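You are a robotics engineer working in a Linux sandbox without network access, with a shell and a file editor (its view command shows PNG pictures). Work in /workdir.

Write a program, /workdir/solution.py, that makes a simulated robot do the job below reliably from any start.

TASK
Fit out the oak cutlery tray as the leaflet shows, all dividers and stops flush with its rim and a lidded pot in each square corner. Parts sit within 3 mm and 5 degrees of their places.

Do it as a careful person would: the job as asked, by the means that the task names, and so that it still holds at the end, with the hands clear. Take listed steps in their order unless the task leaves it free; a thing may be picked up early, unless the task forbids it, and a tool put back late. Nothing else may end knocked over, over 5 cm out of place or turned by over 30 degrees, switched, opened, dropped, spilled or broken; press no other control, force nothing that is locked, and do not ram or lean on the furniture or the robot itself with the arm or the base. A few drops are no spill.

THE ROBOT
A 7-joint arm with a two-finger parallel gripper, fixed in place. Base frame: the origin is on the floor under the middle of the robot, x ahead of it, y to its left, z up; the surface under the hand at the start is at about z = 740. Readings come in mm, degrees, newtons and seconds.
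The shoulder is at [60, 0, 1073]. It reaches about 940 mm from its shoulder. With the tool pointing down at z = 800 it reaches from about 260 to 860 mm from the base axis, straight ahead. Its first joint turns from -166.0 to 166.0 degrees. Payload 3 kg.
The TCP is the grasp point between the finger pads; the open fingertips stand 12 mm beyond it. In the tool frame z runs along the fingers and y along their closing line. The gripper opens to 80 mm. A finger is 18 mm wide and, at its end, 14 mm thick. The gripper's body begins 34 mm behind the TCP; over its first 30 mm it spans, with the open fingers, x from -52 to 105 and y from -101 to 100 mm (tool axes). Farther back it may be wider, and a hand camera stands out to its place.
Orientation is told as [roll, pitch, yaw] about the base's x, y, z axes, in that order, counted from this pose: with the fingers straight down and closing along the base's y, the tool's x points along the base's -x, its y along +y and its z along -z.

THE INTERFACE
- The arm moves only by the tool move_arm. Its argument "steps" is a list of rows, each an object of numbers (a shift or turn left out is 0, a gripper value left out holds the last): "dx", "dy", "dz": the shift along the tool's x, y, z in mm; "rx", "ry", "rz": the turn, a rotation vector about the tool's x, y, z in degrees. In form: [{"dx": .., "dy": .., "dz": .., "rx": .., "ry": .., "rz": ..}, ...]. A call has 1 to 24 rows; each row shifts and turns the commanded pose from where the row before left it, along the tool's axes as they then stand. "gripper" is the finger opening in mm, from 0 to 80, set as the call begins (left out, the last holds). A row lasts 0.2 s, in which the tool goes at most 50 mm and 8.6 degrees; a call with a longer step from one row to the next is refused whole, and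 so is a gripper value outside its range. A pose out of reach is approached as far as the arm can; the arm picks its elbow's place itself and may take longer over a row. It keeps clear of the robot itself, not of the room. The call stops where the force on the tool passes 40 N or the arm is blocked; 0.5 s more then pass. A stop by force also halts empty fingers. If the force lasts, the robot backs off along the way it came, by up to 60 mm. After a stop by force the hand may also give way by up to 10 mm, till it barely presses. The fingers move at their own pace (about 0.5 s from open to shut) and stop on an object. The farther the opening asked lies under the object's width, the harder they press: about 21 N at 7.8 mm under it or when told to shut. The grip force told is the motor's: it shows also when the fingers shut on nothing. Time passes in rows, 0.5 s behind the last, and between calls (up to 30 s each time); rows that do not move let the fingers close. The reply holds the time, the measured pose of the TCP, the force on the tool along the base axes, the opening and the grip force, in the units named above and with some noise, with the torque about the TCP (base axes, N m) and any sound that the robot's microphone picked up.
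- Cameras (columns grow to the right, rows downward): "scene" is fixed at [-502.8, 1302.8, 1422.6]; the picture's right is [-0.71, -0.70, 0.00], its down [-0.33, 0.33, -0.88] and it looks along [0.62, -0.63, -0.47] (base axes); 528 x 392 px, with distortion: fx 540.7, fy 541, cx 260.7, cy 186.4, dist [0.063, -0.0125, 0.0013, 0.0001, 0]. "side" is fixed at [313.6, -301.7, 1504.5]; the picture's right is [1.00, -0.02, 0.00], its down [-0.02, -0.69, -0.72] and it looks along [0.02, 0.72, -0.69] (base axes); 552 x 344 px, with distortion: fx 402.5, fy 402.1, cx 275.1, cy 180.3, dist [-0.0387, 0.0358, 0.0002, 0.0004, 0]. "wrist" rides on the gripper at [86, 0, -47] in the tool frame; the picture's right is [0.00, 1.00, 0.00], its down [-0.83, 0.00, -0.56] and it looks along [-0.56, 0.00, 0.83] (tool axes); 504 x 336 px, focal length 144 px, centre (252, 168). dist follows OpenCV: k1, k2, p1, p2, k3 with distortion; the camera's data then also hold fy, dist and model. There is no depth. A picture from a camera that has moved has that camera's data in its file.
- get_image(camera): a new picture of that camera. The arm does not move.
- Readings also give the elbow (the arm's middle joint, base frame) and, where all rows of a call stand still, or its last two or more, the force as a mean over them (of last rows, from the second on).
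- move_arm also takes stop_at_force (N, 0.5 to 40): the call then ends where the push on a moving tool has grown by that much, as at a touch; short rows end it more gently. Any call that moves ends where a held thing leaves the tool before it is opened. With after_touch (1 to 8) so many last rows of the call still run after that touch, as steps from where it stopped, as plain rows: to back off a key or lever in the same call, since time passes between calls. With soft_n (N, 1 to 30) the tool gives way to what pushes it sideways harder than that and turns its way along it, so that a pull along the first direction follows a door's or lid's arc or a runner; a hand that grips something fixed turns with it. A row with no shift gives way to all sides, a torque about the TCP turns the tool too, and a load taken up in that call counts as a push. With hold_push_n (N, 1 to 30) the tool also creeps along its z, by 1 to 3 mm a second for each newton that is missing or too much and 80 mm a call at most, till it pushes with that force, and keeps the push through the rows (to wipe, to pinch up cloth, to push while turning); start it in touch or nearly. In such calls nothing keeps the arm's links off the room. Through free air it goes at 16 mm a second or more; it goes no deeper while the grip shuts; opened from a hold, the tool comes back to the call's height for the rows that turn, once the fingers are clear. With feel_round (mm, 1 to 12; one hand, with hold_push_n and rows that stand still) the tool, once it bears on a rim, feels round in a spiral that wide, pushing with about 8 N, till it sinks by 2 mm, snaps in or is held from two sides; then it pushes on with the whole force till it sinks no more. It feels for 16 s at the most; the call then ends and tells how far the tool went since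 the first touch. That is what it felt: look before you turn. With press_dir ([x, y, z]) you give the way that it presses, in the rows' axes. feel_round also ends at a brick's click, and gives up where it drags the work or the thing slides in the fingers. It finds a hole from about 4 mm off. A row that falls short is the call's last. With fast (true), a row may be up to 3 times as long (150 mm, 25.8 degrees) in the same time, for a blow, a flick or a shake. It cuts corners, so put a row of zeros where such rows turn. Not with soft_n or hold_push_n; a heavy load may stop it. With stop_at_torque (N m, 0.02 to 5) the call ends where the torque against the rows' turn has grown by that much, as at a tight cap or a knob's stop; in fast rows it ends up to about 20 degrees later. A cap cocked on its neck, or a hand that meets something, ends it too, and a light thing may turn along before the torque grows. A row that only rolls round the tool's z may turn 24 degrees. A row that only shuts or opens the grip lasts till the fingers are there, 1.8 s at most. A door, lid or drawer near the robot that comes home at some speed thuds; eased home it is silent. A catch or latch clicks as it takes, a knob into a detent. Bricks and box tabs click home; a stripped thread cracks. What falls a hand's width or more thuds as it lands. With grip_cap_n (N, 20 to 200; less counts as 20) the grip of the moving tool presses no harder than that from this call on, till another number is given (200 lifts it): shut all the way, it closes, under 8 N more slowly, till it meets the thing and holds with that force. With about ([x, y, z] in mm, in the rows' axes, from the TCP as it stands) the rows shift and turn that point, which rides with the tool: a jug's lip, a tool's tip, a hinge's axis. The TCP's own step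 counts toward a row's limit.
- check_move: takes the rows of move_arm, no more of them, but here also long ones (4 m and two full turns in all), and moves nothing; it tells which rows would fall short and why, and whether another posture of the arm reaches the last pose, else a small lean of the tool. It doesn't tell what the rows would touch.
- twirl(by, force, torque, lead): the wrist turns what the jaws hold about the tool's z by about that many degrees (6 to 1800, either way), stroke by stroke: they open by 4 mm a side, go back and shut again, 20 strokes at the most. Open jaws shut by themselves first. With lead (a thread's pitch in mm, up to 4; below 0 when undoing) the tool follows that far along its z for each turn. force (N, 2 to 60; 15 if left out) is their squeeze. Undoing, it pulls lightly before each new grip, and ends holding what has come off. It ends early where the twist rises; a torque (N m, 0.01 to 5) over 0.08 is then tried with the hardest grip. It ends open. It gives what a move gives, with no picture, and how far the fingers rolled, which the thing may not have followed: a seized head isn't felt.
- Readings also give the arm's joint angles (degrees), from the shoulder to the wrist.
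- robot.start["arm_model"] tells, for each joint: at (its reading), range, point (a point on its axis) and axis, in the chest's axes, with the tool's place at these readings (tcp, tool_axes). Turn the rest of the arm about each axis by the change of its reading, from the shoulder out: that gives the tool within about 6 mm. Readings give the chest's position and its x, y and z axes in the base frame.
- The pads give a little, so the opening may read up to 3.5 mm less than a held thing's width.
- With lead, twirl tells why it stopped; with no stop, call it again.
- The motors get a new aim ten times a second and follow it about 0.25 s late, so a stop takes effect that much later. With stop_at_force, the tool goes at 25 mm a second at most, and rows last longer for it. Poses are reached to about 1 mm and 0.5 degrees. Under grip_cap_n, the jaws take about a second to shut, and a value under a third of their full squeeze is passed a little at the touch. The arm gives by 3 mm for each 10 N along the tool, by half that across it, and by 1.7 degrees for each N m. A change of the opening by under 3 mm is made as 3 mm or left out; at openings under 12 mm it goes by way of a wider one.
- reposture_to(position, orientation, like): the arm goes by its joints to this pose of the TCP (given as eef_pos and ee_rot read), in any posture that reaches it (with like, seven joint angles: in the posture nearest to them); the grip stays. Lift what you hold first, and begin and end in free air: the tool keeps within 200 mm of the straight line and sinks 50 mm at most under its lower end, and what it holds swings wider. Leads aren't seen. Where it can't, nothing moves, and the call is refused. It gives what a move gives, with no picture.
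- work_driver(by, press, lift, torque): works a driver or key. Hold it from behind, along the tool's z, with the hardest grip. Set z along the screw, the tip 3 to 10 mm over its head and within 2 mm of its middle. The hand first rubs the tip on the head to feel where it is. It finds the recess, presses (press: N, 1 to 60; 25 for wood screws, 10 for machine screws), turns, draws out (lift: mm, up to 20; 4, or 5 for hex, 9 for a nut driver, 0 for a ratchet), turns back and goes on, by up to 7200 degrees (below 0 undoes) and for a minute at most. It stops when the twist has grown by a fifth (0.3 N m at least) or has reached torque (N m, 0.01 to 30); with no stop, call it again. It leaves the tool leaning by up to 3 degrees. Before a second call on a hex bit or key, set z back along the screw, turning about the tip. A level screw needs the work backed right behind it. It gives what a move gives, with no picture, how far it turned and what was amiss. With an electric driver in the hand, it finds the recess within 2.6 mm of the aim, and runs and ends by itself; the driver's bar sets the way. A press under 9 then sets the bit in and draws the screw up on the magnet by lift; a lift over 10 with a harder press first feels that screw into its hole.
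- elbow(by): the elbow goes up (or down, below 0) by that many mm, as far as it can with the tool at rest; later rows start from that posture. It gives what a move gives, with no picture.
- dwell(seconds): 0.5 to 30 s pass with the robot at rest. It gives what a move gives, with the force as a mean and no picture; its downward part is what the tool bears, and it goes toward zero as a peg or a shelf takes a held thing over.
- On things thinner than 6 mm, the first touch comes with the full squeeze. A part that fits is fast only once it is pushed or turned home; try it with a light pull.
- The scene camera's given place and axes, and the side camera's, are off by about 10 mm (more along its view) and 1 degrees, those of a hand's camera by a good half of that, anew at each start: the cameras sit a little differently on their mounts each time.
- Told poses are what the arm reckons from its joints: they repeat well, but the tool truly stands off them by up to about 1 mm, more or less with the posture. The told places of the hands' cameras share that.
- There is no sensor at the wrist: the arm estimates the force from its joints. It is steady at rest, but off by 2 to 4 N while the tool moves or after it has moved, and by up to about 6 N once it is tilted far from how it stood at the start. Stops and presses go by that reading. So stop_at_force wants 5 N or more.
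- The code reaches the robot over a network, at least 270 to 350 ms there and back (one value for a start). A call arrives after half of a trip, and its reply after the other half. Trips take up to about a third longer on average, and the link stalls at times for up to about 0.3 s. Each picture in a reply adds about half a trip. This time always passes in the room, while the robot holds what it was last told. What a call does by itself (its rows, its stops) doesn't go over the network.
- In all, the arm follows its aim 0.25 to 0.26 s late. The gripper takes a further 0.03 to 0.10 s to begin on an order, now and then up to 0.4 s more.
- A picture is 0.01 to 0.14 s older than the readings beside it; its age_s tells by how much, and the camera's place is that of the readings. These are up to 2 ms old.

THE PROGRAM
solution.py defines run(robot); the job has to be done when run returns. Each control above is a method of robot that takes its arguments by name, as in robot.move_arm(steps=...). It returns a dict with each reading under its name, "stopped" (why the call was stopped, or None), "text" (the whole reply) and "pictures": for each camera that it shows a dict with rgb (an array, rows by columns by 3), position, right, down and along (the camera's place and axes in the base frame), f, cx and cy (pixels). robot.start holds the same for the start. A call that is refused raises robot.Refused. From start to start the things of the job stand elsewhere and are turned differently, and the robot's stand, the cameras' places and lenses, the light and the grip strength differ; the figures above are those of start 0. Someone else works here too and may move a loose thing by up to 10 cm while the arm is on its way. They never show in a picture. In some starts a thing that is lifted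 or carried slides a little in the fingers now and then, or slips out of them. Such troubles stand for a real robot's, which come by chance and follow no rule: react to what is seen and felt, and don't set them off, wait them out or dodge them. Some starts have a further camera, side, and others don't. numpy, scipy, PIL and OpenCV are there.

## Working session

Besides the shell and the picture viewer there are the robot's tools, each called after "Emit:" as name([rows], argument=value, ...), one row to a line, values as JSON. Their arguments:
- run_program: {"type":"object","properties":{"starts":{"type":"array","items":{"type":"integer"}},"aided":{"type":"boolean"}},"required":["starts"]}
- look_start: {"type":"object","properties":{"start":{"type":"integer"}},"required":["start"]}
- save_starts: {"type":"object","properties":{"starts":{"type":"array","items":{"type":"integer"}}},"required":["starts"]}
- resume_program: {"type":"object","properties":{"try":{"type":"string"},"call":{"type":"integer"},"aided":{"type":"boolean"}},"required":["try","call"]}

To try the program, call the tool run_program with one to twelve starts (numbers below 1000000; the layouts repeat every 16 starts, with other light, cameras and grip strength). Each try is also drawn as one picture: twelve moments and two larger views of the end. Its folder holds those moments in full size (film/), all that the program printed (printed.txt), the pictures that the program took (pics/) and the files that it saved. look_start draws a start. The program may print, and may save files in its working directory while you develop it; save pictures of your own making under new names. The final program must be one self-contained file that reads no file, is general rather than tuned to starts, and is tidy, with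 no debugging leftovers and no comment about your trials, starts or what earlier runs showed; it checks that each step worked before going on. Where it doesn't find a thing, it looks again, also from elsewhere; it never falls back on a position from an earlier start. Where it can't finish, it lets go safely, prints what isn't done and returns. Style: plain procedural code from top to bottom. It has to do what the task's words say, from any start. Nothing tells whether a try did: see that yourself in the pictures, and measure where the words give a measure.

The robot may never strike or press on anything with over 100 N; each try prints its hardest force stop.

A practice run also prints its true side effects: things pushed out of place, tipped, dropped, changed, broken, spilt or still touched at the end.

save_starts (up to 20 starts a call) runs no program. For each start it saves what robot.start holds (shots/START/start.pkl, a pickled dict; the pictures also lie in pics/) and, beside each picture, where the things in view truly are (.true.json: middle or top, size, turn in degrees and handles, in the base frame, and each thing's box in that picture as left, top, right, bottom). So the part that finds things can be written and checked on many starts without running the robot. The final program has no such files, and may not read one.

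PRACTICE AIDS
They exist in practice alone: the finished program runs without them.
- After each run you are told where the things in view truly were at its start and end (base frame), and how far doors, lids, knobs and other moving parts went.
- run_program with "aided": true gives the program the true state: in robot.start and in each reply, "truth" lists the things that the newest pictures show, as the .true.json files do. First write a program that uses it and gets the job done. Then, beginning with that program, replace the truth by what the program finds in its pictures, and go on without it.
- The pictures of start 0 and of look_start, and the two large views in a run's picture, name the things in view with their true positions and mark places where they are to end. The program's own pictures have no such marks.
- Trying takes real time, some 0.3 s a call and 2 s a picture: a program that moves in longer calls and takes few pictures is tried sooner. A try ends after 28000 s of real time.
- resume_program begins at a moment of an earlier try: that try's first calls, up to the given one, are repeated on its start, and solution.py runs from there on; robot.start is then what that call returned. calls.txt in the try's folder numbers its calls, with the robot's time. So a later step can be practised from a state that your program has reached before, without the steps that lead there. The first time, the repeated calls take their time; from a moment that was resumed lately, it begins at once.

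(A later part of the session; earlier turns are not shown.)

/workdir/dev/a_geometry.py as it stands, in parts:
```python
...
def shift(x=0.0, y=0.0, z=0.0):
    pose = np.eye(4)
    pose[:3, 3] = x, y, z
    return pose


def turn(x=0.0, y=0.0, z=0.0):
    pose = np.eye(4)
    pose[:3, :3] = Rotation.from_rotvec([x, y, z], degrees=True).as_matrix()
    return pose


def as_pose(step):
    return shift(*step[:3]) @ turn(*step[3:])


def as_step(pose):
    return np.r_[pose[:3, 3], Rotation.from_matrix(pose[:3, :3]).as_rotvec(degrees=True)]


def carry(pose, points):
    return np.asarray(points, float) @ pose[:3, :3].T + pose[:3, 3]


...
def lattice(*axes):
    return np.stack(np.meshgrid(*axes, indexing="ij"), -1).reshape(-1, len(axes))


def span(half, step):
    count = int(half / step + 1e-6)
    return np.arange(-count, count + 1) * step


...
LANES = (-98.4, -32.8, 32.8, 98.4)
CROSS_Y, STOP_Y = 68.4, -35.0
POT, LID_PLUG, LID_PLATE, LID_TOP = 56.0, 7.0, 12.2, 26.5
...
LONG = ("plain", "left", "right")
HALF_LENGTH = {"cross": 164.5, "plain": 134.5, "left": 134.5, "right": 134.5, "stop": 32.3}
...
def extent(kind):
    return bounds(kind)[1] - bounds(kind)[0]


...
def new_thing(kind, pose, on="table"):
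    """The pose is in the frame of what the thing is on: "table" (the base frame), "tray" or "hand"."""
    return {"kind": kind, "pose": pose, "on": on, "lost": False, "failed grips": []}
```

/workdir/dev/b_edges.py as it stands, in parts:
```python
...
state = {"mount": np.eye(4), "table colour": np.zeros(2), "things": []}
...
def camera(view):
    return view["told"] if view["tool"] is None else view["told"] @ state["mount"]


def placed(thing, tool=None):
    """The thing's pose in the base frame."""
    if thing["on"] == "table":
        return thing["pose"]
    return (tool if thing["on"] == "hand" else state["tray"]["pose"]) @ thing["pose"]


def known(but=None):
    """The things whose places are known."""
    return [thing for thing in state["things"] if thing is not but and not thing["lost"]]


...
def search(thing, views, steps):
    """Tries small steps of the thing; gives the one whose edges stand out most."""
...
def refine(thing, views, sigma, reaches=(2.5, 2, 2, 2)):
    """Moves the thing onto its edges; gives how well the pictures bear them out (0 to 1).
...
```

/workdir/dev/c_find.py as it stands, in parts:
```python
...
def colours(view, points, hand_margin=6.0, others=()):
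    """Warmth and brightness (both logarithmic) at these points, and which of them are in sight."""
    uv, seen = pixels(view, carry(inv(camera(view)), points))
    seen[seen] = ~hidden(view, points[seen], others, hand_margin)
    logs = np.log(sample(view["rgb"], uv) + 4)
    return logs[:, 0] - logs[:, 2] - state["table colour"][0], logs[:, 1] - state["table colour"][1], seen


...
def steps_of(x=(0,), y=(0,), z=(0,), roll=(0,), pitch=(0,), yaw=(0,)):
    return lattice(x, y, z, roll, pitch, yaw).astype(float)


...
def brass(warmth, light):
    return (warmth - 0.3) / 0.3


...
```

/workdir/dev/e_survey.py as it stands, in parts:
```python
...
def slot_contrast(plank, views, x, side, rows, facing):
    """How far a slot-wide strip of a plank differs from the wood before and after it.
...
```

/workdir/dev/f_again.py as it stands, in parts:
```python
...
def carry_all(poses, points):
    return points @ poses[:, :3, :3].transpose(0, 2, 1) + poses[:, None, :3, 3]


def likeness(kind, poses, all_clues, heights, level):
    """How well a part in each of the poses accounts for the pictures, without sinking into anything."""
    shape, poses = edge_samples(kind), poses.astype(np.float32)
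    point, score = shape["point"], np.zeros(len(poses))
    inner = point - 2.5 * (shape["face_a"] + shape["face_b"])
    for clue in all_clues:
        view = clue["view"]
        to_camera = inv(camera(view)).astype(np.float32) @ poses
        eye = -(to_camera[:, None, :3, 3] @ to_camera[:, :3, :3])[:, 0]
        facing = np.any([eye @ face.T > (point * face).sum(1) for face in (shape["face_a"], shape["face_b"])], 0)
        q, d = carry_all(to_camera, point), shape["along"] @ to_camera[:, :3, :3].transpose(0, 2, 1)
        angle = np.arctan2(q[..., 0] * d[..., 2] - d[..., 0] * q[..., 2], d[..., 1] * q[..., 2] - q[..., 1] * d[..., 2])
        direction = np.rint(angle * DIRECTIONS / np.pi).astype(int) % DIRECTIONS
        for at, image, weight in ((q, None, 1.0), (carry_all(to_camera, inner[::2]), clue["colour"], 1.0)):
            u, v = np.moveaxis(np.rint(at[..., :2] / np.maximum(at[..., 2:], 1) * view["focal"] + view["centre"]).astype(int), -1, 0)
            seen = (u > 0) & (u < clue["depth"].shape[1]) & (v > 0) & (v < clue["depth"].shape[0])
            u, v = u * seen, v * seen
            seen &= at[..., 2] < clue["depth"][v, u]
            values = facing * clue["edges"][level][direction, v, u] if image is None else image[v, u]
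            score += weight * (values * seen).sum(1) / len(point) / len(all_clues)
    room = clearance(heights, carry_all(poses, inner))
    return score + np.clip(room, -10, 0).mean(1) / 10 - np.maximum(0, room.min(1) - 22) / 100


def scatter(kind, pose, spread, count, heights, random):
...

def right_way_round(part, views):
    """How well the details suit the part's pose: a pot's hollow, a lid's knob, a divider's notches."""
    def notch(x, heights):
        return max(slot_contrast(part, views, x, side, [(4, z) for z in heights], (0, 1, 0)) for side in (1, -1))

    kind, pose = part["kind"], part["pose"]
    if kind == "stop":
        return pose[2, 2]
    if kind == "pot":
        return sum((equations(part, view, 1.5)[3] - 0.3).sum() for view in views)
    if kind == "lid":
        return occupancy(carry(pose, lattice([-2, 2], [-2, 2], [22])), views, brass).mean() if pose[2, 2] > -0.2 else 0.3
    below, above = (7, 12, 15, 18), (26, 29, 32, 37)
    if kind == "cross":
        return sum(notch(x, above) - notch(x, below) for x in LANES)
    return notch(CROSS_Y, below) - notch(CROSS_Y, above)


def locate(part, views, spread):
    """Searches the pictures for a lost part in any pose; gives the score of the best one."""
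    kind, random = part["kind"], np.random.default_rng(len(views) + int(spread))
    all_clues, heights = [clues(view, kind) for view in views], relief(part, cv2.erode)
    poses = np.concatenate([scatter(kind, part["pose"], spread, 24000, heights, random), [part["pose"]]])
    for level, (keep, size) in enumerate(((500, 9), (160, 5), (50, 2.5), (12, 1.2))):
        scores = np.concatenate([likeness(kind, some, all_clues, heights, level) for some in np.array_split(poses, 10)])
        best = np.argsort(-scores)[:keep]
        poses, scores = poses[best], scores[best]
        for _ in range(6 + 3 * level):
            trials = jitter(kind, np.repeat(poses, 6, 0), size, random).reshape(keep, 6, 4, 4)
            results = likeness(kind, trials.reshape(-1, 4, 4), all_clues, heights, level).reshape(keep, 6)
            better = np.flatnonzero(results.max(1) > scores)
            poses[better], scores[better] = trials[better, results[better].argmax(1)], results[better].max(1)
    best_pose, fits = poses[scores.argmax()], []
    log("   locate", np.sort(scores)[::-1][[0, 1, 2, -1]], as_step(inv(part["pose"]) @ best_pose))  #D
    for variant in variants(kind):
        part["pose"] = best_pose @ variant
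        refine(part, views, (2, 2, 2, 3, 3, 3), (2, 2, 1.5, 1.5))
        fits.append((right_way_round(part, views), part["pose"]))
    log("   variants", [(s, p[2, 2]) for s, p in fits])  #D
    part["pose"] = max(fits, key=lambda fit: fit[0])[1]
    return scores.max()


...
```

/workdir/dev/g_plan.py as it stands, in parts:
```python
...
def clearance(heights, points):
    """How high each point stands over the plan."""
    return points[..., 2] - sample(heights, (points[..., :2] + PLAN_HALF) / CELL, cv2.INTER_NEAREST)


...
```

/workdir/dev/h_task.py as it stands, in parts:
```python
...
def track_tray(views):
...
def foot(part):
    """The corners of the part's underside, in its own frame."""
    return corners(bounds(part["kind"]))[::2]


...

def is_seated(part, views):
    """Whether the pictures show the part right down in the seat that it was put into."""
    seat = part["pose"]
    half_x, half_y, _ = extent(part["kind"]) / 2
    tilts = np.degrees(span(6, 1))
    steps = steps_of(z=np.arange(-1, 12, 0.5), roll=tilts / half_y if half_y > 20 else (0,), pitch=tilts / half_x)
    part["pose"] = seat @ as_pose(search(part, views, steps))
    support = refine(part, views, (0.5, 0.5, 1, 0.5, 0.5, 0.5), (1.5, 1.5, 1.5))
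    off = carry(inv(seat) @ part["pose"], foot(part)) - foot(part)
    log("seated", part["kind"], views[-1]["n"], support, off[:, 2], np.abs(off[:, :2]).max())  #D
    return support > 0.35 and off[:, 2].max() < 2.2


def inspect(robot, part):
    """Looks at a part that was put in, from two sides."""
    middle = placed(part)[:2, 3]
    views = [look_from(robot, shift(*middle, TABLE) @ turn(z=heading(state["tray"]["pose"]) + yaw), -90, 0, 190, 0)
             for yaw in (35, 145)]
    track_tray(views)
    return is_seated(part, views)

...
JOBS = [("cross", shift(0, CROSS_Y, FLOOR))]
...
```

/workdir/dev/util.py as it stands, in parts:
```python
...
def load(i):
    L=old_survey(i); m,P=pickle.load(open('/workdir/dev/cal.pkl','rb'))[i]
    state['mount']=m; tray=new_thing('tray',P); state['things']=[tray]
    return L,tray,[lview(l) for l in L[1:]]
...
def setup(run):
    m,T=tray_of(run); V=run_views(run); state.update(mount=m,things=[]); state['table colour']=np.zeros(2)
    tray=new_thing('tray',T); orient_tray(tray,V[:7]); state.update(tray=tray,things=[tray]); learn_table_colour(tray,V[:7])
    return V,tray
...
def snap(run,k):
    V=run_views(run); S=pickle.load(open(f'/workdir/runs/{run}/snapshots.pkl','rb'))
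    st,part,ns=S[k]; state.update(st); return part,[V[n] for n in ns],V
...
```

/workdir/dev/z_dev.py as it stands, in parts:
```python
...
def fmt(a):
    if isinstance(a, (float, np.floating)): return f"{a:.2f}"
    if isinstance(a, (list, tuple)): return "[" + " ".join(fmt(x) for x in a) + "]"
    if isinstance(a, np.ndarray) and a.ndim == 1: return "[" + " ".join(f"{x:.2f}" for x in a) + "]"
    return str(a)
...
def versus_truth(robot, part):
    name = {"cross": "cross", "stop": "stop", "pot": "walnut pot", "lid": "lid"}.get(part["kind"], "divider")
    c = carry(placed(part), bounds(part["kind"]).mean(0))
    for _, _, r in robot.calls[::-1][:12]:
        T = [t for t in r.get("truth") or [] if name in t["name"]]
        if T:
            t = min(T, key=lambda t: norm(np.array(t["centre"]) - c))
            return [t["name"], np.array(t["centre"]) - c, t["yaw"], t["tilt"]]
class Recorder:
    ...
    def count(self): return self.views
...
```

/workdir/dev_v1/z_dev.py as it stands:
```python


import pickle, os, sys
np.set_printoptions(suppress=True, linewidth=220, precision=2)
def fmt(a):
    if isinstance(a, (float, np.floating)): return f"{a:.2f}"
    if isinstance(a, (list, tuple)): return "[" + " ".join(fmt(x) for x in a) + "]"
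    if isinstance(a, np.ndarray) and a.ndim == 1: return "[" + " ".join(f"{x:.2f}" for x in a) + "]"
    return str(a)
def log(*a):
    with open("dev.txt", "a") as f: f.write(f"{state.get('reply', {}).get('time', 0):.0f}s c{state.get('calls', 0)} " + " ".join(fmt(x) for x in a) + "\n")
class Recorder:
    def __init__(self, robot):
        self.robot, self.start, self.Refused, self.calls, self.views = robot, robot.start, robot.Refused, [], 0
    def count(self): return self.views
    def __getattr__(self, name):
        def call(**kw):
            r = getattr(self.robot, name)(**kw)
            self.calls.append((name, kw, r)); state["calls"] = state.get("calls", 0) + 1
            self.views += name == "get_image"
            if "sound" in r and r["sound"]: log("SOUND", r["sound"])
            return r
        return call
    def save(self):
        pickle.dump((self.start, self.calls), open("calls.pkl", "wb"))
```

View /workdir/dev/b.png

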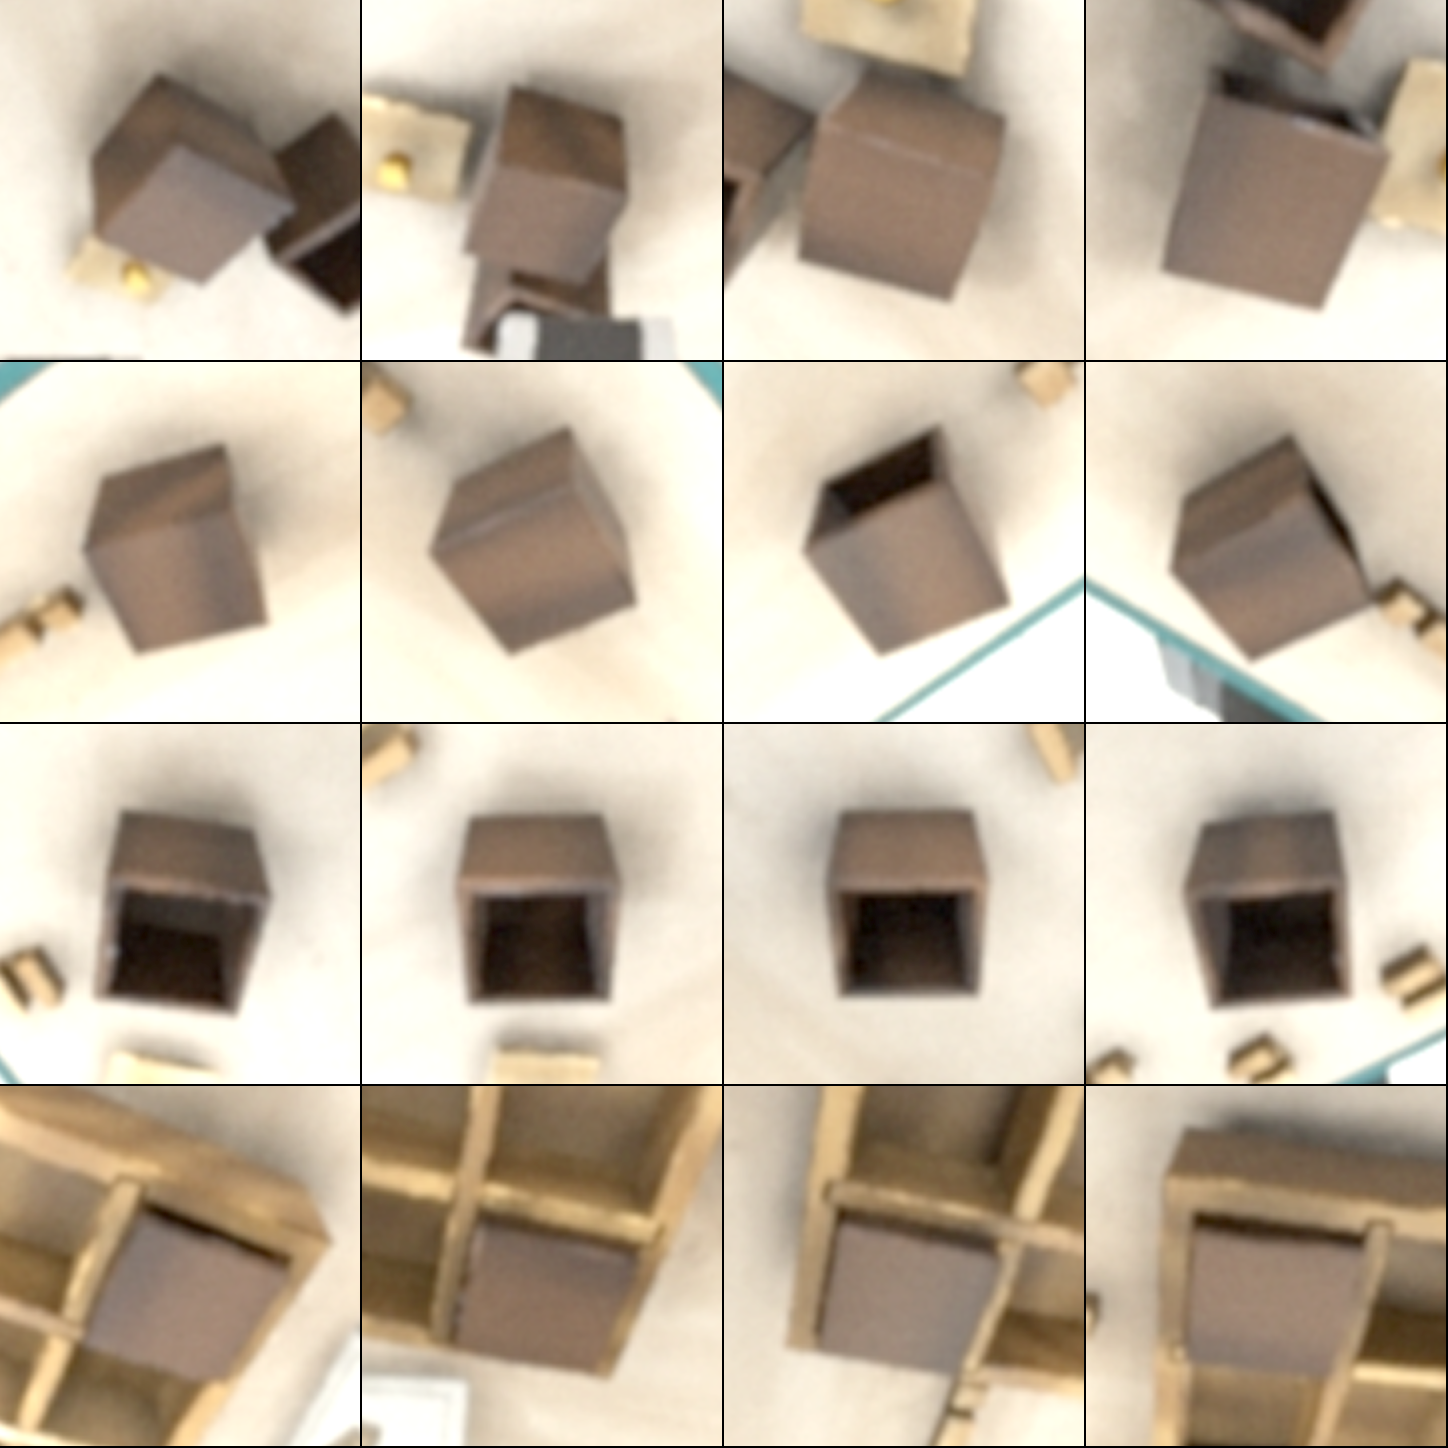

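```bash
cd /workdir/dev; python3 - <<'E'
import pickle
start,calls=pickle.load(open('/workdir/runs/013_start1/calls.pkl','rb'))
for k in range(733,741):
    name,kw,r=calls[k-1]
    print(k,name,len(kw.get('steps',[])),{x:y for x,y in kw.items() if x!='steps'},r.get('eef_pos'),r.get('ee_rot'),r.get('joint angles') or r.get('joint_angles'),r.get('ft_force'),r.get('stopped'))
print(calls[737][1]); print(calls[737][2]['text']); print([ (j['range']) for j in start['arm_model']['joints']] if 'joints' in start['arm_model'] else start['arm_model'])
E
grep -E "c7(3[3-9]|40) " ../runs/013_start1/dev.txt | tail -5; cat ik.py
```

```text
733 get_image 0 {'camera': 'wrist'} None None None None None
734 move_arm 19 {'gripper': np.float64(70.0)} [636.5, -265.2, 806.0] [-0.4, 60.1, 58.5] [37.3, 81.6, -64.1, 90.2, 12.8, 63.0, -74.3] [1.4, 3.3, -1.9] None
735 dwell 0 {'seconds': 0.5} [636.6, -265.2, 805.8] [-0.4, 60.2, 58.5] [37.3, 81.7, -64.1, 90.2, 12.8, 63.0, -74.2] [1.3, 3.0, -1.9] None
736 get_image 0 {'camera': 'wrist'} None None None None None
737 move_arm 1 {} [629.2, -277.3, 797.7] [-0.3, 60.3, 58.5] [36.5, 82.0, -63.6, 91.2, 12.8, 61.1, -74.3] [0.9, 4.4, -1.2] None
738 move_arm 1 {'stop_at_force': 8} [617.7, -298.0, 784.6] [-0.4, 60.3, 58.4] [34.9, 82.8, -62.8, 92.4, 12.8, 58.0, -74.3] [-0.3, 4.6, -0.2] stopped in row 1: the arm was blocked; the commanded pose is now the measured one
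739 move_arm 3 {'gripper': np.float64(68.0)} [617.5, -298.1, 784.5] [-0.4, 60.3, 58.5] [34.9, 82.8, -62.8, 92.5, 12.8, 57.9, -74.3] [-0.5, 4.5, 0.0] None
740 move_arm 4 {} [640.5, -261.2, 808.9] [-0.4, 60.3, 58.4] [36.9, 80.6, -63.4, 89.5, 11.2, 63.7, -73.3] [0.3, 1.9, -2.3] None
{'steps': [{'dx': 0.0, 'dy': 1.1368683772161603e-13, 'dz': 34.000000000000114, 'rx': -4.288909217381239e-15, 'ry': 1.5590425323083432e-15, 'rz': 1.902964127873141e-15}], 'stop_at_force': 8}
time: 1275.5
eef_pos: [617.7, -298.0, 784.6]
ee_rot: [-0.4, 60.3, 58.4]
ft_force: [-0.3, 4.6, -0.2]
ft_torque: [-0.12, 0.24, 0.13]
gripper_width: 70.5
gripper_force: 0.3
joint angles: [34.9, 82.8, -62.8, 92.4, 12.8, 58.0, -74.3]
elbow: [363.0, 122.1, 1075.1]
joints allow a turn about the tool's z of: [200.0, -160.0]
the forearm leant on something, up to 22 N
chest position: [-0.1, -0.1, 1073.1]
chest axes: [[1.0, 0.0, 0.0001], [0.0, 1.0, 0.0], [-0.0001, 0.0, 1.0]]
stops so far: 1
stopped in row 1: the arm was blocked; the commanded pose is now the measured one
{'at': [-56.73, -24.37, -0.21, 156.86, -0.12, 47.52, -56.83], 'range': [[-164.0, 164.0], [-99.0, 99.0], [-164.0, 164.0], [6.0, 174.0], [-164.0, 164.0], [-33.0, 179.0], [-209.0, 119.0]], 'point': [[60.0, 0.0, 0.0], [60.0, 0.0, 0.0], [-11.5, 109.0, 287.8], [29.4, 46.0, 321.9], [214.7, -237.7, 123.3], [214.7, -237.7, 123.3], [262.8, -311.4, 16.3]], 'axis': [[0.0, 0.0, 1.0], [0.8361, 0.5486, 0.0], [-0.2264, 0.345, 0.9109], [0.8379, 0.5459, 0.0015], [0.4033, -0.6173, -0.6755], [0.8371, 0.547, 0.0], [-0.0001, 0.0001, -1.0]], 'slides': [False, False, False, False, False, False, False], 'tcp': [262.8, -311.4, -83.7], 'tool_axes': [[-1.0, 0.0, 0.0001], [0.0, 1.0, 0.0001], [-0.0001, 0.0001, -1.0]]}
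1259s c733    detour 92 10 11.46 [0.00 -14.17 52.54 -110.40 110.40 29.58] 56.00 [554.54 509.95 740.00 0.00 0.00 -14.12] 60.27 87.55 30.00 30.58
1272s c736 pre-grasp pot 159 0.54 [0.43 -0.31 -0.24 0.10 -0.04 -0.00]
1276s c738 stopped: stopped in row 1: the arm was blocked; the commanded pose is [-0.30 4.60 -0.20] [617.70 -298.00 784.60]
1276s c738 gripped 70.50 [0.42 1.50 -6.38 -0.28 0.13 0.04]
1278s c740 SETBACK pot the fingers did not get hold of it
from util import *
start,calls=pickle.load(open('/workdir/runs/012_start6/calls.pkl','rb'))
AM=start['arm_model']
if __name__=='__main__':
    print(AM); print(start.keys())
    print([t for t in calls[-1][2]['truth'] if 'leaf' in t['name']])
    print(calls[77][0],calls[77][2].keys())
```

```bash
cd /workdir/runs; grep -A14 "pre-grasp stop" 013_start7/dev.txt | grep -v fits | cut -c1-150;  grep -A24 "pre-grasp stop" 013_start2/dev.txt | grep -v fits | cut -c1-150 | tail -20; for s in 0 1 2 4 5 7; do echo $s $(grep -E "hover " 013_start$s/dev.txt | awk '{print $4}' | uniq -c | tr -s ' \n' ' '); done
```

```text
489s c285 pre-grasp stop 63 0.65 [0.18 0.35 0.04 0.03 -0.01 0.28]
495s c288 gripped 8.20 [0.82 0.06 -0.56 0.10 0.00 -0.02]
511s c299    tray 0.63 [-0.16 0.47 0.08 0.00 0.03 0.03]
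511s c299 hover stop 66 0.53 [0.50 -0.13 0.18 -0.32 0.12 0.51]
517s c302 settle 1 [0.02 0.20 0.36]
519s c303 stopped: stopped in row 4: the force on the tool changed by as much a [2.10 -1.20 0.10] [168.30 567.50 820.70]
520s c305 down 67 0.52 [1.90 -1.10 -0.30] 36.00 [41.98 41.98 42.95 42.95]
531s c315    tray 0.65 [0.03 -0.14 0.10 0.04 -0.00 -0.00]
531s c315 hover stop 70 0.52 [-0.24 -0.06 -0.26 -0.05 0.62 -0.01]
541s c322 settle 3 [0.01 0.15 0.35]
544s c325 down 71 0.52 [-1.10 -0.30 0.20] 36.00 [36.38 36.38 36.26 36.26]
--
575s c340 pre-grasp stop 75 0.54 [0.35 0.33 0.07 0.00 -0.02 0.32]
580s c343 gripped 8.20 [0.40 -1.01 0.83 0.04 -0.13 -0.24]
594s c353    tray 0.53 [0.21 0.45 -0.11 0.03 -0.08 -0.03]
594s c353 hover stop 78 0.47 [0.03 -0.16 1.00 -0.36 0.77 0.50]
607s c362 settle 4 [0.29 0.05 0.21]
608s c363 stopped: stopped in row 4: the force on the tool changed by as much a [-0.60 0.00 -0.40] [355.20 380.50 819.50]
610s c365 down 79 0.51 [-0.30 -0.20 -0.30] 36.00 [42.64 42.68 43.06 43.11]
621s c375    tray 0.54 [0.03 0.04 -0.12 0.07 -0.08 -0.04]
621s c375 hover stop 82 0.53 [-0.61 -0.15 -0.32 -0.13 0.01 -0.16]
631s c382 settle 3 [0.13 0.21 0.27]
634s c385 down 83 0.52 [-0.50 0.00 0.50] 36.00 [36.04 36.06 36.07 36.10]
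707s c404 seated stop 92 0.53 [0.79 0.84 -1.42 -1.36] 0.65
707s c404 plan stop 30 [1 1 5 5 7 7]
714s c407 pre-grasp stop 93 0.58 [-0.15 0.53 -0.07 0.01 -0.00 -0.30]
719s c410 gripped 8.00 [0.15 -0.47 -0.04 -0.26 -0.03 -0.28]
732s c420    tray 0.50 [-0.73 0.32 0.24 -0.11 0.04 0.08]
732s c420 hover stop 96 0.54 [0.26 -0.07 0.45 -0.08 0.55 -0.27]
744s c429 settle 4 [0.14 0.31 0.41]
746s c430 stopped: stopped in row 4: the force on the tool changed by as much a [-1.30 -1.50 2.20] [424.40 450.70 820.40]
747s c432 down 97 0.49 [-1.00 -1.00 1.40] 36.00 [42.34 42.38 42.49 42.53]
758s c442    tray 0.50 [-0.07 0.18 0.19 -0.21 0.04 0.11]
758s c442 hover stop 100 0.56 [-0.42 0.03 0.02 -0.01 0.28 -0.13]
765s c447 settle 2 [0.31 0.23 0.52]
767s c448 stopped: stopped in row 4: the force on the tool changed by as much a [0.10 -1.00 1.30] [424.90 450.80 820.40]
768s c450 down 101 0.50 [0.10 -1.00 1.20] 36.00 [42.44 42.48 42.31 42.35]
779s c460    tray 0.51 [-0.04 0.00 0.50 -0.19 0.06 -0.04]
779s c460 hover stop 104 0.56 [0.28 -0.02 0.08 -0.05 -0.13 -0.05]
796s c473 settle 6 [0.28 0.17 0.36]
799s c476 down 105 0.51 [0.00 -0.50 1.80] 36.00 [35.51 35.52 36.05 36.06]
804s c479 down 106 0.60 [0.00 -0.40 0.80] 1.00 [1.61 1.62 1.65 1.66]
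822s c488    tray 0.55 [0.08 -0.34 -0.38 -0.05 0.05 0.01]
0 1 cross 2 plain 1 left 2 right 2 stop 2 pot 2 lid
1 1 cross 2 plain 1 left 7 right 2 stop 1 pot
2 2 cross 2 plain 1 left 1 right 4 stop 4 pot
4 1 cross 2 plain 1 left 1 right 4 stop 2 pot 1 lid
5 7 cross 2 plain 1 left 1 right 2 stop 2 pot 2 lid
7 1 cross 2 plain 1 left 1 right 4 stop 2 pot 2 lid
```

```bash
cd /workdir/dev; cat > ed.py <<'E'
def sub(f,a,b):
    s=open(f).read(); assert s.count(a)==1,(f,a,s.count(a)); open(f,'w').write(s.replace(a,b))
def swap(f,name,new):
    """replace top-level def name by new text"""
    import re
    s=open(f).read(); m=re.search(r'^def %s\(.*?(?=^\S|\Z)'%name,s,re.S|re.M); assert m,name
    tail='\n\n' if m.end()<len(s) else ''
    open(f,'w').write(s[:m.start()]+new.strip('\n')+'\n'+tail+s[m.end():])
E
python3 - <<'E'
import sys; sys.dont_write_bytecode=True
from ed import *
swap('f_again.py','right_way_round','''
def face_colours(part, views, face, points):
    """Warmth and brightness of points on a face (a frame with z outward), from the views that show them."""
    found = [np.zeros((0, 2))]
    for view in views:
        eye = carry(inv(face), camera(view)[:3, 3])
        warmth, light, seen = colours(view, carry(face, points), others=known(part))
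        found.append(np.c_[warmth, light][seen & (eye[2] > 0.2 * norm(eye))])
    return np.concatenate(found).T


def hollow(pot, views):
    """How much darker the pot's opening looks than its outside; a middling value if it is out of sight."""
    faces = [placed(pot) @ shift(z=POT / 2) @ side @ shift(z=POT / 2) for side in SIDES]
    points = lattice(span(25, 6.25), span(25, 6.25), [0])
    inside = face_colours(pot, views, faces[0], points[np.abs(points).max(1) < 15])[1]
    outside = np.concatenate([face_colours(pot, views, face, points[np.abs(points).max(1) > 24])[1] for face in faces])
    return np.median(outside) - np.median(inside) if len(inside) > 10 else 0.5


def knob(lid, views):
    """How much the end of the lid's knob looks like brass; a middling value if it is out of sight."""
    seen = face_colours(lid, views, placed(lid) @ shift(z=LID_TOP - 3), lattice(span(2, 2), span(2, 2), [0]))
    return np.clip(brass(*seen), 0, 1).mean() if seen.size else 0.5


def right_way_round(part, views):
    """How well the details suit the part's pose: a pot's hollow, a lid's knob, a divider's notches."""
    def notch(x, heights):
        return max(slot_contrast(part, views, x, side, [(4, z) for z in heights], (0, 1, 0)) for side in (1, -1))

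    kind, below, above = part["kind"], (7, 12, 15, 18), (26, 29, 32, 37)
    if kind in LONG:
        return notch(CROSS_Y, below) - notch(CROSS_Y, above)
    if kind == "cross":
        return sum(notch(x, above) - notch(x, below) for x in LANES)
    return part["pose"][2, 2] if kind == "stop" else {"pot": hollow, "lid": knob}[kind](part, views)
''')
s=open('f_again.py').read().replace('UPRIGHT','SIDES'); open('f_again.py','w').write(s)
sub('f_again.py','''    room = clearance(heights, carry_all(poses, inner))
    return score + np.clip(room, -10, 0).mean(1) / 10 - np.maximum(0, room.min(1) - 22) / 100
''','''    room = clearance(heights, carry_all(poses, inner))
    astray = (np.abs(carry(inv(state["site"]), poses[:, :3, 3])[:, :2] - [0, 70]) > [720, 280]).any(1)
    return score + np.clip(room, -10, 0).mean(1) / 10 - np.maximum(0, room.min(1) - 22) / 100 - astray
''')
sub('f_again.py','''        refine(part, views, (2, 2, 2, 3, 3, 3), (2, 2, 1.5, 1.5))
        fits.append((right_way_round(part, views), part["pose"]))
''','''        fits.append((right_way_round(part, views), part["pose"]))
''')
sub('f_again.py','''    best_pose, fits = poses[scores.argmax()], []
''','''    part["pose"] = poses[scores.argmax()]
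    if kind != "pot":
        refine(part, views, (2, 2, 2, 3, 3, 3), (2, 2, 1.5, 1.5))
    best_pose, fits = part["pose"], []
''')
sub('f_again.py','''    log("   locate", np.sort(scores)[::-1][[0, 1, 2, -1]], as_step(inv(part["pose"]) @ best_pose))  #D
''','')
sub('f_again.py','''    return scores.max()
''','''    support = refine(part, views, (2, 2, 2, 3, 3, 3), (2, 2, 1.5, 1.5))
    log("   locate", np.sort(scores)[::-1][[0, 1, 2, -1]], support)  #D
    return scores.max()
''')
E
cat > bench.py <<'E'
exec(open('util.py').read())
import time
from multiprocessing import Pool
out=[]
def log(*a): out.append(' '.join(fmt(x) for x in a))
def one(job):
    run,k=job; out.clear()
    S=pickle.load(open(f'/workdir/runs/{run}/snapshots.pkl','rb'))
    part,views,V=snap(run,k)
    start,calls=pickle.load(open(f'/workdir/runs/{run}/calls.pkl','rb'))
    class R: pass
    R.calls=calls[:views[-1]['call']]
    s=locate(part,views,50)
    vt=versus_truth(R,part)
    return f"{run} {k} {part['kind']} n{views[0]['n']} | {out[-1]} |{out[-2]} | up {part['pose'][2,2]:.2f} {fmt(vt[1:]) if vt else None}"
if __name__=='__main__':
    jobs=[]
    for a in sys.argv[1:]:
        if ':' in a: jobs+=[(a.split(':')[0],int(k)) for k in a.split(':')[1].split(',')]
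        else:
            for d in sorted(glob.glob(f'/workdir/runs/{a}*')):
                run=d.split('/')[-1]; jobs+=[(run,k) for k,s in enumerate(pickle.load(open(d+'/snapshots.pkl','rb'))) if s[1]['lost']]
    with Pool(2) as P:
        for l in P.imap(one,jobs): print(l,flush=True)
E
OMP_NUM_THREADS=1 python3 bench.py 013_start0 013_start5 013_start7 013_start1:0,1,2,3,4,5,6,7 013_start2:0,1,2,3,4,5,6 013_start4:0,3
```

```text
013_start0 0 left n48 |    locate [0.10 0.10 0.10 0.08] 0.61 |   variants [[0.27 1.00] [-0.27 -1.00] [-0.01 -1.00] [0.01 1.00]] | up 1.00 [[0.52 0.23 -0.07] -45.00 0]
013_start0 1 lid n106 |    locate [0.09 0.09 0.09 0.08] 0.56 |   variants [[0.98 1.00] [0.50 -1.00]] | up 1.00 [[0.52 -0.00 -1.13] -37.00 0]
013_start0 2 lid n110 |    locate [0.08 0.08 0.08 0.07] 0.55 |   variants [[0.50 -1.00] [1.00 1.00]] | up 1.00 [[0.84 0.31 -0.97] -37.00 0]
013_start5 0 left n83 |    locate [0.07 0.07 0.07 0.05] 0.57 |   variants [[0.51 1.00] [-0.51 -1.00] [-0.06 -1.00] [0.06 1.00]] | up 1.00 [[0.63 -0.25 0.25] -45.00 0]
013_start5 1 right n96 |    locate [0.13 0.13 0.13 0.12] 0.58 |   variants [[0.26 1.00] [-0.26 -1.00] [0.01 -1.00] [-0.01 1.00]] | up 1.00 [[0.20 -0.10 -0.13] -46.00 0]
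013_start5 2 stop n109 |    locate [0.17 0.16 0.16 0.14] 0.62 |   variants [[-1.00 -1.00] [1.00 1.00] [1.00 1.00] [-1.00 -1.00]] | up 1.00 [[-0.22 0.41 0.68] -47.00 0]
013_start5 3 lid n153 |    locate [0.12 0.12 0.12 0.11] 0.45 |   variants [[0.92 0.81] [0.50 -0.81]] | up 0.81 [[0.45 -0.11 -0.11] -44.00 34]
013_start7 0 lid n111 |    locate [0.16 0.16 0.16 0.15] 0.56 |   variants [[0.97 1.00] [0.50 -1.00]] | up 1.00 [[-0.24 0.59 -0.93] 43.00 0]
013_start1 0 stop n112 |    locate [0.13 0.13 0.13 0.12] 0.52 |   variants [[0.99 0.99] [-0.99 -0.99] [-0.99 -0.99] [0.99 0.99]] | up 0.99 [[-0.49 -0.81 0.91] -90.00 8]
013_start1 1 stop n117 |    locate [0.15 0.15 0.15 0.14] 0.52 |   variants [[0.99 0.99] [-0.99 -0.99] [-0.99 -0.99] [0.99 0.99]] | up 0.99 [[-0.62 -0.60 1.11] -90.00 8]
013_start1 2 stop n122 |    locate [0.14 0.14 0.13 0.13] 0.51 |   variants [[0.99 0.99] [-0.99 -0.99] [-0.99 -0.99] [0.99 0.99]] | up 0.99 [[-0.93 -0.36 1.36] -91.00 7]
013_start1 3 pot n135 |    locate [0.16 0.16 0.16 0.15] 0.50 |   variants [[0.35 -0.00] [0.16 0.00] [-0.10 1.00] [0.50 -1.00] [0.50 0.02] [0.45 -0.02]] | up -1.00 [[0.23 0.01 0.81] -44.00 90]
013_start1 4 pot n147 |    locate [0.15 0.15 0.15 0.14] 0.53 |   variants [[1.87 -0.05] [0.35 0.05] [0.50 -1.00] [-0.04 1.00] [0.42 0.04] [0.19 -0.04]] | up -0.02 [[0.80 -0.30 0.78] 73.00 90]
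013_start1 5 pot n155 |    locate [0.12 0.12 0.12 0.11] 0.46 |   variants [[1.74 1.00] [0.50 -1.00] [0.16 0.02] [0.43 -0.02] [0.37 0.01] [0.21 -0.01]] | up 1.00 [[0.59 0.28 0.62] -31.00 0]
013_start1 6 pot n160 |    locate [0.12 0.12 0.12 0.11] 0.47 |   variants [[1.71 1.00] [0.50 -1.00] [0.21 0.04] [0.26 -0.04] [0.16 0.00] [0.43 -0.00]] | up 1.00 [[0.65 -0.05 0.49] -31.00 0]
013_start1 7 pot n176 |    locate [0.04 0.03 0.02 -0.01] 0.45 |   variants [[0.50 0.01] [0.50 -0.01] [0.50 -1.00] [-0.16 1.00] [0.50 -0.02] [0.50 0.02]] | up 0.02 [[0.46 0.23 -0.03] 101.00 90]
013_start2 0 cross n24 |    locate [0.13 0.12 0.12 0.12] 0.52 |   variants [[1.81 1.00] [-1.81 -1.00] [-1.81 -1.00] [1.81 1.00]] | up 1.00 [[0.11 0.12 -0.24] 81.00 0]
013_start2 1 cross n36 |    locate [0.11 0.11 0.11 0.09] 0.48 |   variants [[3.09 1.00] [-3.09 -1.00] [-3.09 -1.00] [3.09 1.00]] | up 1.00 [[-0.08 0.65 -0.34] 135.00 0]
013_start2 2 left n65 |    locate [0.10 0.10 0.10 0.09] 0.55 |   variants [[0.63 1.00] [-0.63 -1.00] [-0.05 -1.00] [0.05 1.00]] | up 1.00 [[-1.03 -0.08 -1.30] -45.00 0]
013_start2 3 pot n117 |    locate [0.08 0.08 0.08 0.04] 0.50 |   variants [[1.62 1.00] [0.50 -1.00] [0.50 -0.00] [0.50 0.00] [0.50 0.02] [0.50 -0.02]] | up 1.00 [[-2.12 -0.77 -0.51] 134.00 0]
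013_start2 4 pot n129 |    locate [0.09 0.09 0.09 0.03] 0.51 |   variants [[1.56 1.00] [0.50 -1.00] [0.50 0.02] [0.50 -0.02] [0.50 0.00] [0.50 -0.00]] | up 1.00 [[-1.81 -0.90 -0.32] -135.00 0]
013_start2 5 pot n149 |    locate [0.06 0.06 0.06 0.02] 0.48 |   variants [[1.84 1.00] [0.50 -1.00] [0.50 -0.02] [0.50 0.02] [0.50 -0.00] [0.50 0.00]] | up 1.00 [[0.33 -0.07 -0.42] -45.00 0]
013_start2 6 pot n153 |    locate [0.06 0.06 0.06 0.05] 0.32 |   variants [[0.50 -0.40] [-0.12 0.40] [1.37 0.91] [0.50 -0.91] [-0.01 0.12] [0.50 -0.12]] | up 0.92 [[9.91 6.77 -9.74] -45.00 0]
013_start4 0 lid n122 |    locate [0.03 0.03 0.03 0.03] 0.66 |   variants [[0.50 -1.00] [0.98 1.00]] | up 1.00 [[-0.04 -1.22 -0.66] -46.00 0]
013_start4 3 lid n134 |    locate [0.04 0.04 0.04 0.03] 0.66 |   variants [[0.97 1.00] [0.50 -1.00]] | up 1.00 [[-0.06 -1.09 -0.60] -46.00 0]
```

```bash
cd /workdir/dev; python3 - <<'E'
import sys; sys.dont_write_bytecode=True
from ed import *
swap('h_task.py','is_seated','''
def is_seated(part, views):
    """Whether the pictures show the part right down in the seat that it is listed in.

    If a raised or tilted pose suits them clearly better, the part is given that one.
    """
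    seat, kind, fits = part["pose"], part["kind"], []
    half_x, half_y, _ = extent(kind) / 2
    tilts = np.degrees(span(6, 1))
    steps = steps_of(z=np.arange(0, 12, 0.5), roll=tilts / half_y if half_y > 20 else (0,), pitch=tilts / half_x)
    for start, favour in ((seat, 0.05), (seat @ as_pose(search(part, views, steps)), 0.0)):
        part["pose"] = start
        support = refine(part, views, (0.5, 0.5, 0.3, *np.degrees([0.3 / max(half_y, 28), 0.3 / half_x]), 0.5), (1.5, 1.5, 1.5))
        fits.append((support + favour, part["pose"]))
    support, part["pose"] = max(fits, key=lambda fit: fit[0])
    raised = (carry(inv(seat) @ part["pose"], foot(part)) - foot(part))[:, 2]
    upright = kind in HALF_LENGTH or right_way_round(part, views) > 0.6
    log("seated", kind, views[-1]["n"], [f[0] for f in fits], raised, upright)  #D
    return support > 0.38 and raised.max() < 3 and upright
''')
E
cat > t.py <<'E'
exec(open('util.py').read())
def seated_cases(run):
    V,tray=setup(run); state['site']=tray['pose']; job=0; things=[tray]; pots=[]
    L=[l.split() for l in open(f'/workdir/runs/{run}/dev.txt') if ' seated ' in l]
    for i,l in enumerate(L):
        kind,n=l[3],int(l[4])
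        k,seat=JOBS[job]; assert k==kind,(k,kind)
        if kind=='lid': seat=pots[job-9]['pose']@seat
        p=new_thing(kind,seat,'tray'); state['things']=things+[p]
        track_tray(V[n-1:n+1]); yield p,V[n-1:n+1]
        p['pose']=seat
        if i+1<len(L) and JOBS[min(job+1,10)][0]==L[i+1][3] and float(l[5])>0.35 and max(float(x.strip('[]')) for x in l[6:10])<2.2:
            things.append(p); job+=1
            if kind=='pot': pots.append(p)
out=[]
def log(*a): out.append(a)
for s in (0,1,2,4,5,7):
    run=f'013_start{s}'
    for p,views in seated_cases(run):
        seat=p['pose']; res=[]
        hx=extent(p['kind'])[0]/2
        for off in (np.eye(4),shift(z=-4),shift(z=-7),shift(z=-3)@turn(y=np.degrees(3/hx))):
            p['pose']=seat@off; ok=is_seated(p,views); a=out[-1]
            res.append(f"{'OK' if ok else '--'} {a[3][0]-0.05:.2f}/{a[3][1]:.2f} {a[4].max():4.1f}")
        print(s,f"{p['kind']:6s}",views[0]['n'],' | '.join(res))
E
python3 t.py
```

```text
0 cross  29 OK 0.46/0.46  0.1 | OK 0.53/0.56  0.7 | -- 0.45/0.56  4.8 | OK 0.52/0.56  0.6
0 plain  37 OK 0.59/0.59  0.6 | -- 0.37/0.59  4.6 | -- 0.21/0.59  7.6 | -- 0.54/0.60  6.4
0 plain  45 OK 0.61/0.61  1.1 | -- 0.40/0.61  5.2 | -- 0.28/0.61  8.1 | -- 0.51/0.61  7.1
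0 left   58 OK 0.57/0.57  1.3 | -- 0.31/0.57  5.3 | -- 0.23/0.58  8.3 | -- 0.47/0.58  7.4
0 right  71 OK 0.57/0.57  0.7 | -- 0.35/0.57  4.7 | -- 0.21/0.57  7.7 | -- 0.50/0.57  6.7
0 stop   79 OK 0.59/0.60  0.3 | OK 0.58/0.59  0.2 | -- 0.53/0.58  6.9 | OK 0.59/0.60  0.2
0 stop   87 OK 0.53/0.51  0.2 | -- 0.49/0.57  3.9 | -- 0.40/0.54  5.1 | OK 0.51/0.54  0.2
0 pot    95 OK 0.57/0.56  1.0 | -- 0.44/0.55  4.4 | -- 0.28/0.53  6.7 | OK 0.50/0.53  2.1
0 pot    103 OK 0.53/0.54  1.1 | -- 0.36/0.53  5.1 | -- 0.32/0.53  8.1 | -- 0.40/0.54  7.6
0 lid    119 OK 0.51/0.51  1.1 | -- 0.43/0.54  7.6 | -- 0.39/0.51 10.2 | OK 0.47/0.51  2.5
0 lid    126 OK 0.56/0.56  0.6 | -- 0.49/0.55  7.1 | -- 0.42/0.55 10.1 | -- 0.42/0.55  9.2
1 cross  29 OK 0.37/0.37  0.1 | OK 0.40/0.38  0.8 | -- 0.23/0.37  7.1 | OK 0.43/0.37  0.6
1 plain  37 OK 0.49/0.49  1.2 | -- 0.29/0.52  5.0 | -- 0.14/0.50  8.1 | OK 0.47/0.50  1.8
1 plain  45 OK 0.52/0.52  0.9 | -- 0.25/0.52  5.4 | -- 0.11/0.52  7.9 | OK 0.47/0.52  2.1
1 left   53 OK 0.45/0.45  1.1 | -- 0.26/0.44  5.3 | -- 0.09/0.45  8.1 | OK 0.42/0.45  1.3
1 right  101 OK 0.47/0.47  1.1 | -- 0.27/0.47  5.3 | -- 0.10/0.47  8.2 | OK 0.44/0.47  2.9
1 stop   109 OK 0.49/0.50  0.3 | OK 0.48/0.50  0.3 | -- 0.30/0.49  7.3 | OK 0.47/0.50  0.3
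1 stop   132 OK 0.47/0.48  0.3 | -- 0.40/0.48  5.4 | -- 0.10/0.48  8.9 | -- 0.41/0.47  8.0
1 pot    174 -- 0.22/0.33 17.4 | -- 0.18/0.31 11.2 | -- 0.19/0.31 14.2 | -- 0.18/0.29 13.0
2 cross  34 -- 0.42/0.47  3.1 | OK 0.46/0.50  0.8 | -- 0.37/0.49  8.6 | -- 0.42/0.50  7.4
2 cross  46 OK 0.45/0.49 -0.1 | OK 0.47/0.50  0.7 | -- 0.31/0.49  8.8 | OK 0.46/0.51  0.7
2 plain  54 OK 0.54/0.53  1.5 | -- 0.33/0.54  5.7 | -- 0.18/0.54  8.5 | -- 0.50/0.55  7.6
2 plain  62 OK 0.53/0.53  1.7 | -- 0.29/0.53  5.9 | -- 0.21/0.53  8.9 | -- 0.45/0.54  7.9
2 left   75 OK 0.54/0.52  1.4 | -- 0.35/0.53  5.6 | -- 0.13/0.53  8.6 | -- 0.44/0.53  7.3
2 right  83 OK 0.53/0.53  1.4 | -- 0.26/0.53  5.6 | -- 0.15/0.53  8.8 | -- 0.46/0.53  7.7
2 stop   91 OK 0.52/0.53  0.1 | OK 0.48/0.52  0.5 | -- 0.33/0.52  7.6 | OK 0.50/0.53  0.2
2 stop   107 OK 0.47/0.49  0.1 | OK 0.45/0.50  0.2 | -- 0.32/0.49  8.0 | OK 0.44/0.48  0.2
2 pot    115 -- 0.40/0.46  3.7 | OK 0.39/0.40  0.5 | -- 0.27/0.40  5.1 | OK 0.41/0.40  1.3
2 pot    127 OK 0.39/0.41  0.8 | OK 0.37/0.42  0.6 | -- 0.26/0.42  5.4 | OK 0.41/0.42  1.6
2 pot    139 OK 0.40/0.45  0.6 | OK 0.39/0.44  1.6 | -- 0.32/0.45 13.3 | OK 0.45/0.45  2.1
2 pot    147 OK 0.48/0.47  1.0 | -- 0.39/0.48  5.0 | -- 0.27/0.48  8.0 | -- 0.38/0.48  7.5
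4 cross  36 OK 0.58/0.58  0.1 | OK 0.63/0.67  0.6 | -- 0.50/0.67  6.4 | OK 0.63/0.67  0.8
4 plain  44 OK 0.66/0.66  0.9 | -- 0.39/0.66  4.9 | -- 0.31/0.66  7.9 | -- 0.56/0.66  6.9
4 plain  52 OK 0.67/0.66  1.4 | -- 0.40/0.66  5.6 | -- 0.32/0.66  8.7 | -- 0.46/0.66  7.6
4 left   60 OK 0.59/0.59  1.5 | -- 0.44/0.59  5.7 | -- 0.23/0.59  8.6 | -- 0.51/0.59  7.5
4 right  68 OK 0.61/0.61  0.6 | -- 0.45/0.61  4.7 | -- 0.19/0.61  7.7 | -- 0.56/0.61  6.7
4 stop   81 OK 0.66/0.67  0.1 | OK 0.64/0.65  0.2 | -- 0.59/0.66  6.9 | OK 0.62/0.67  0.4
4 stop   93 OK 0.60/0.59  0.1 | OK 0.57/0.60  0.3 | -- 0.19/0.60  7.6 | OK 0.57/0.60  0.4
4 pot    101 OK 0.55/0.55  0.5 | -- 0.38/0.56  3.6 | -- 0.36/0.56  6.8 | -- 0.50/0.56  5.8
4 pot    113 OK 0.55/0.54  0.8 | -- 0.45/0.56  5.5 | -- 0.36/0.54  8.9 | -- 0.44/0.55  7.9
4 lid    120 OK 0.61/0.61  1.1 | -- 0.48/0.59  7.1 | -- 0.40/0.59 10.1 | -- 0.49/0.61 10.0
5 cross  64 OK 0.46/0.46 -0.1 | OK 0.45/0.50  2.6 | -- 0.38/0.51  5.9 | OK 0.48/0.52  0.5
5 plain  72 OK 0.53/0.53  0.8 | -- 0.37/0.55  4.8 | -- 0.18/0.55  7.7 | OK 0.52/0.55  2.0
5 plain  80 OK 0.52/0.54  0.6 | -- 0.41/0.56  4.7 | -- 0.17/0.55  7.5 | OK 0.56/0.55  2.9
5 left   93 OK 0.53/0.53  0.5 | -- 0.34/0.53  4.5 | -- 0.16/0.54  7.4 | OK 0.50/0.53  2.2
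5 right  106 OK 0.50/0.50  0.5 | -- 0.37/0.50  4.6 | -- 0.11/0.50  7.5 | OK 0.50/0.51  2.7
5 stop   119 OK 0.53/0.55  0.3 | -- 0.47/0.53  4.5 | -- 0.38/0.55  8.5 | OK 0.51/0.55  0.3
5 stop   127 OK 0.52/0.50  0.3 | OK 0.48/0.49  0.2 | -- 0.40/0.50  7.5 | -- 0.45/0.50  6.5
5 pot    135 OK 0.46/0.40  0.6 | -- 0.36/0.47  4.0 | -- 0.27/0.47  7.0 | -- 0.41/0.47  6.2
5 pot    143 OK 0.50/0.50  0.7 | -- 0.26/0.50  5.1 | -- 0.27/0.48  8.6 | -- 0.26/0.50  7.5
5 lid    150 OK 0.59/0.59  0.8 | -- 0.36/0.59  5.1 | OK 0.42/0.41  0.3 | -- 0.52/0.58  7.4
5 lid    166 OK 0.54/0.51  1.1 | -- 0.36/0.55  5.8 | -- 0.09/0.42  6.9 | -- 0.25/0.51  7.7
7 cross  29 OK 0.51/0.51  0.0 | OK 0.55/0.55  1.1 | -- 0.26/0.61  6.4 | -- 0.55/0.61  5.4
7 plain  37 OK 0.63/0.63  0.9 | -- 0.38/0.63  5.0 | -- 0.21/0.63  8.0 | -- 0.56/0.63  7.0
7 plain  45 OK 0.63/0.63  0.6 | -- 0.38/0.64  4.5 | -- 0.35/0.64  7.5 | -- 0.53/0.64  6.5
7 left   53 OK 0.58/0.58  0.5 | -- 0.39/0.58  4.5 | -- 0.27/0.58  7.6 | -- 0.50/0.58  6.5
7 right  61 OK 0.59/0.59  0.5 | -- 0.39/0.59  4.5 | -- 0.19/0.58  7.6 | -- 0.55/0.59  3.3
7 stop   73 OK 0.59/0.61  0.1 | -- 0.52/0.58  6.6 | -- 0.15/0.59 10.6 | OK 0.60/0.58  0.2
7 stop   85 OK 0.59/0.60  0.3 | OK 0.57/0.62  0.3 | -- 0.16/0.62  8.2 | -- 0.54/0.62  6.9
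7 pot    93 OK 0.54/0.54  1.3 | -- 0.37/0.51  4.4 | -- 0.33/0.51  7.4 | -- 0.47/0.55  7.0
7 pot    101 OK 0.59/0.59  0.6 | -- 0.44/0.61  4.3 | -- 0.38/0.60  7.5 | -- 0.38/0.58  6.3
7 lid    108 OK 0.63/0.54  0.8 | -- 0.43/0.53  4.9 | -- 0.33/0.53  6.5 | -- 0.49/0.62  6.9
7 lid    120 OK 0.59/0.61  0.9 | -- 0.38/0.58  5.2 | -- 0.33/0.58  8.2 | -- 0.46/0.59  6.6
```

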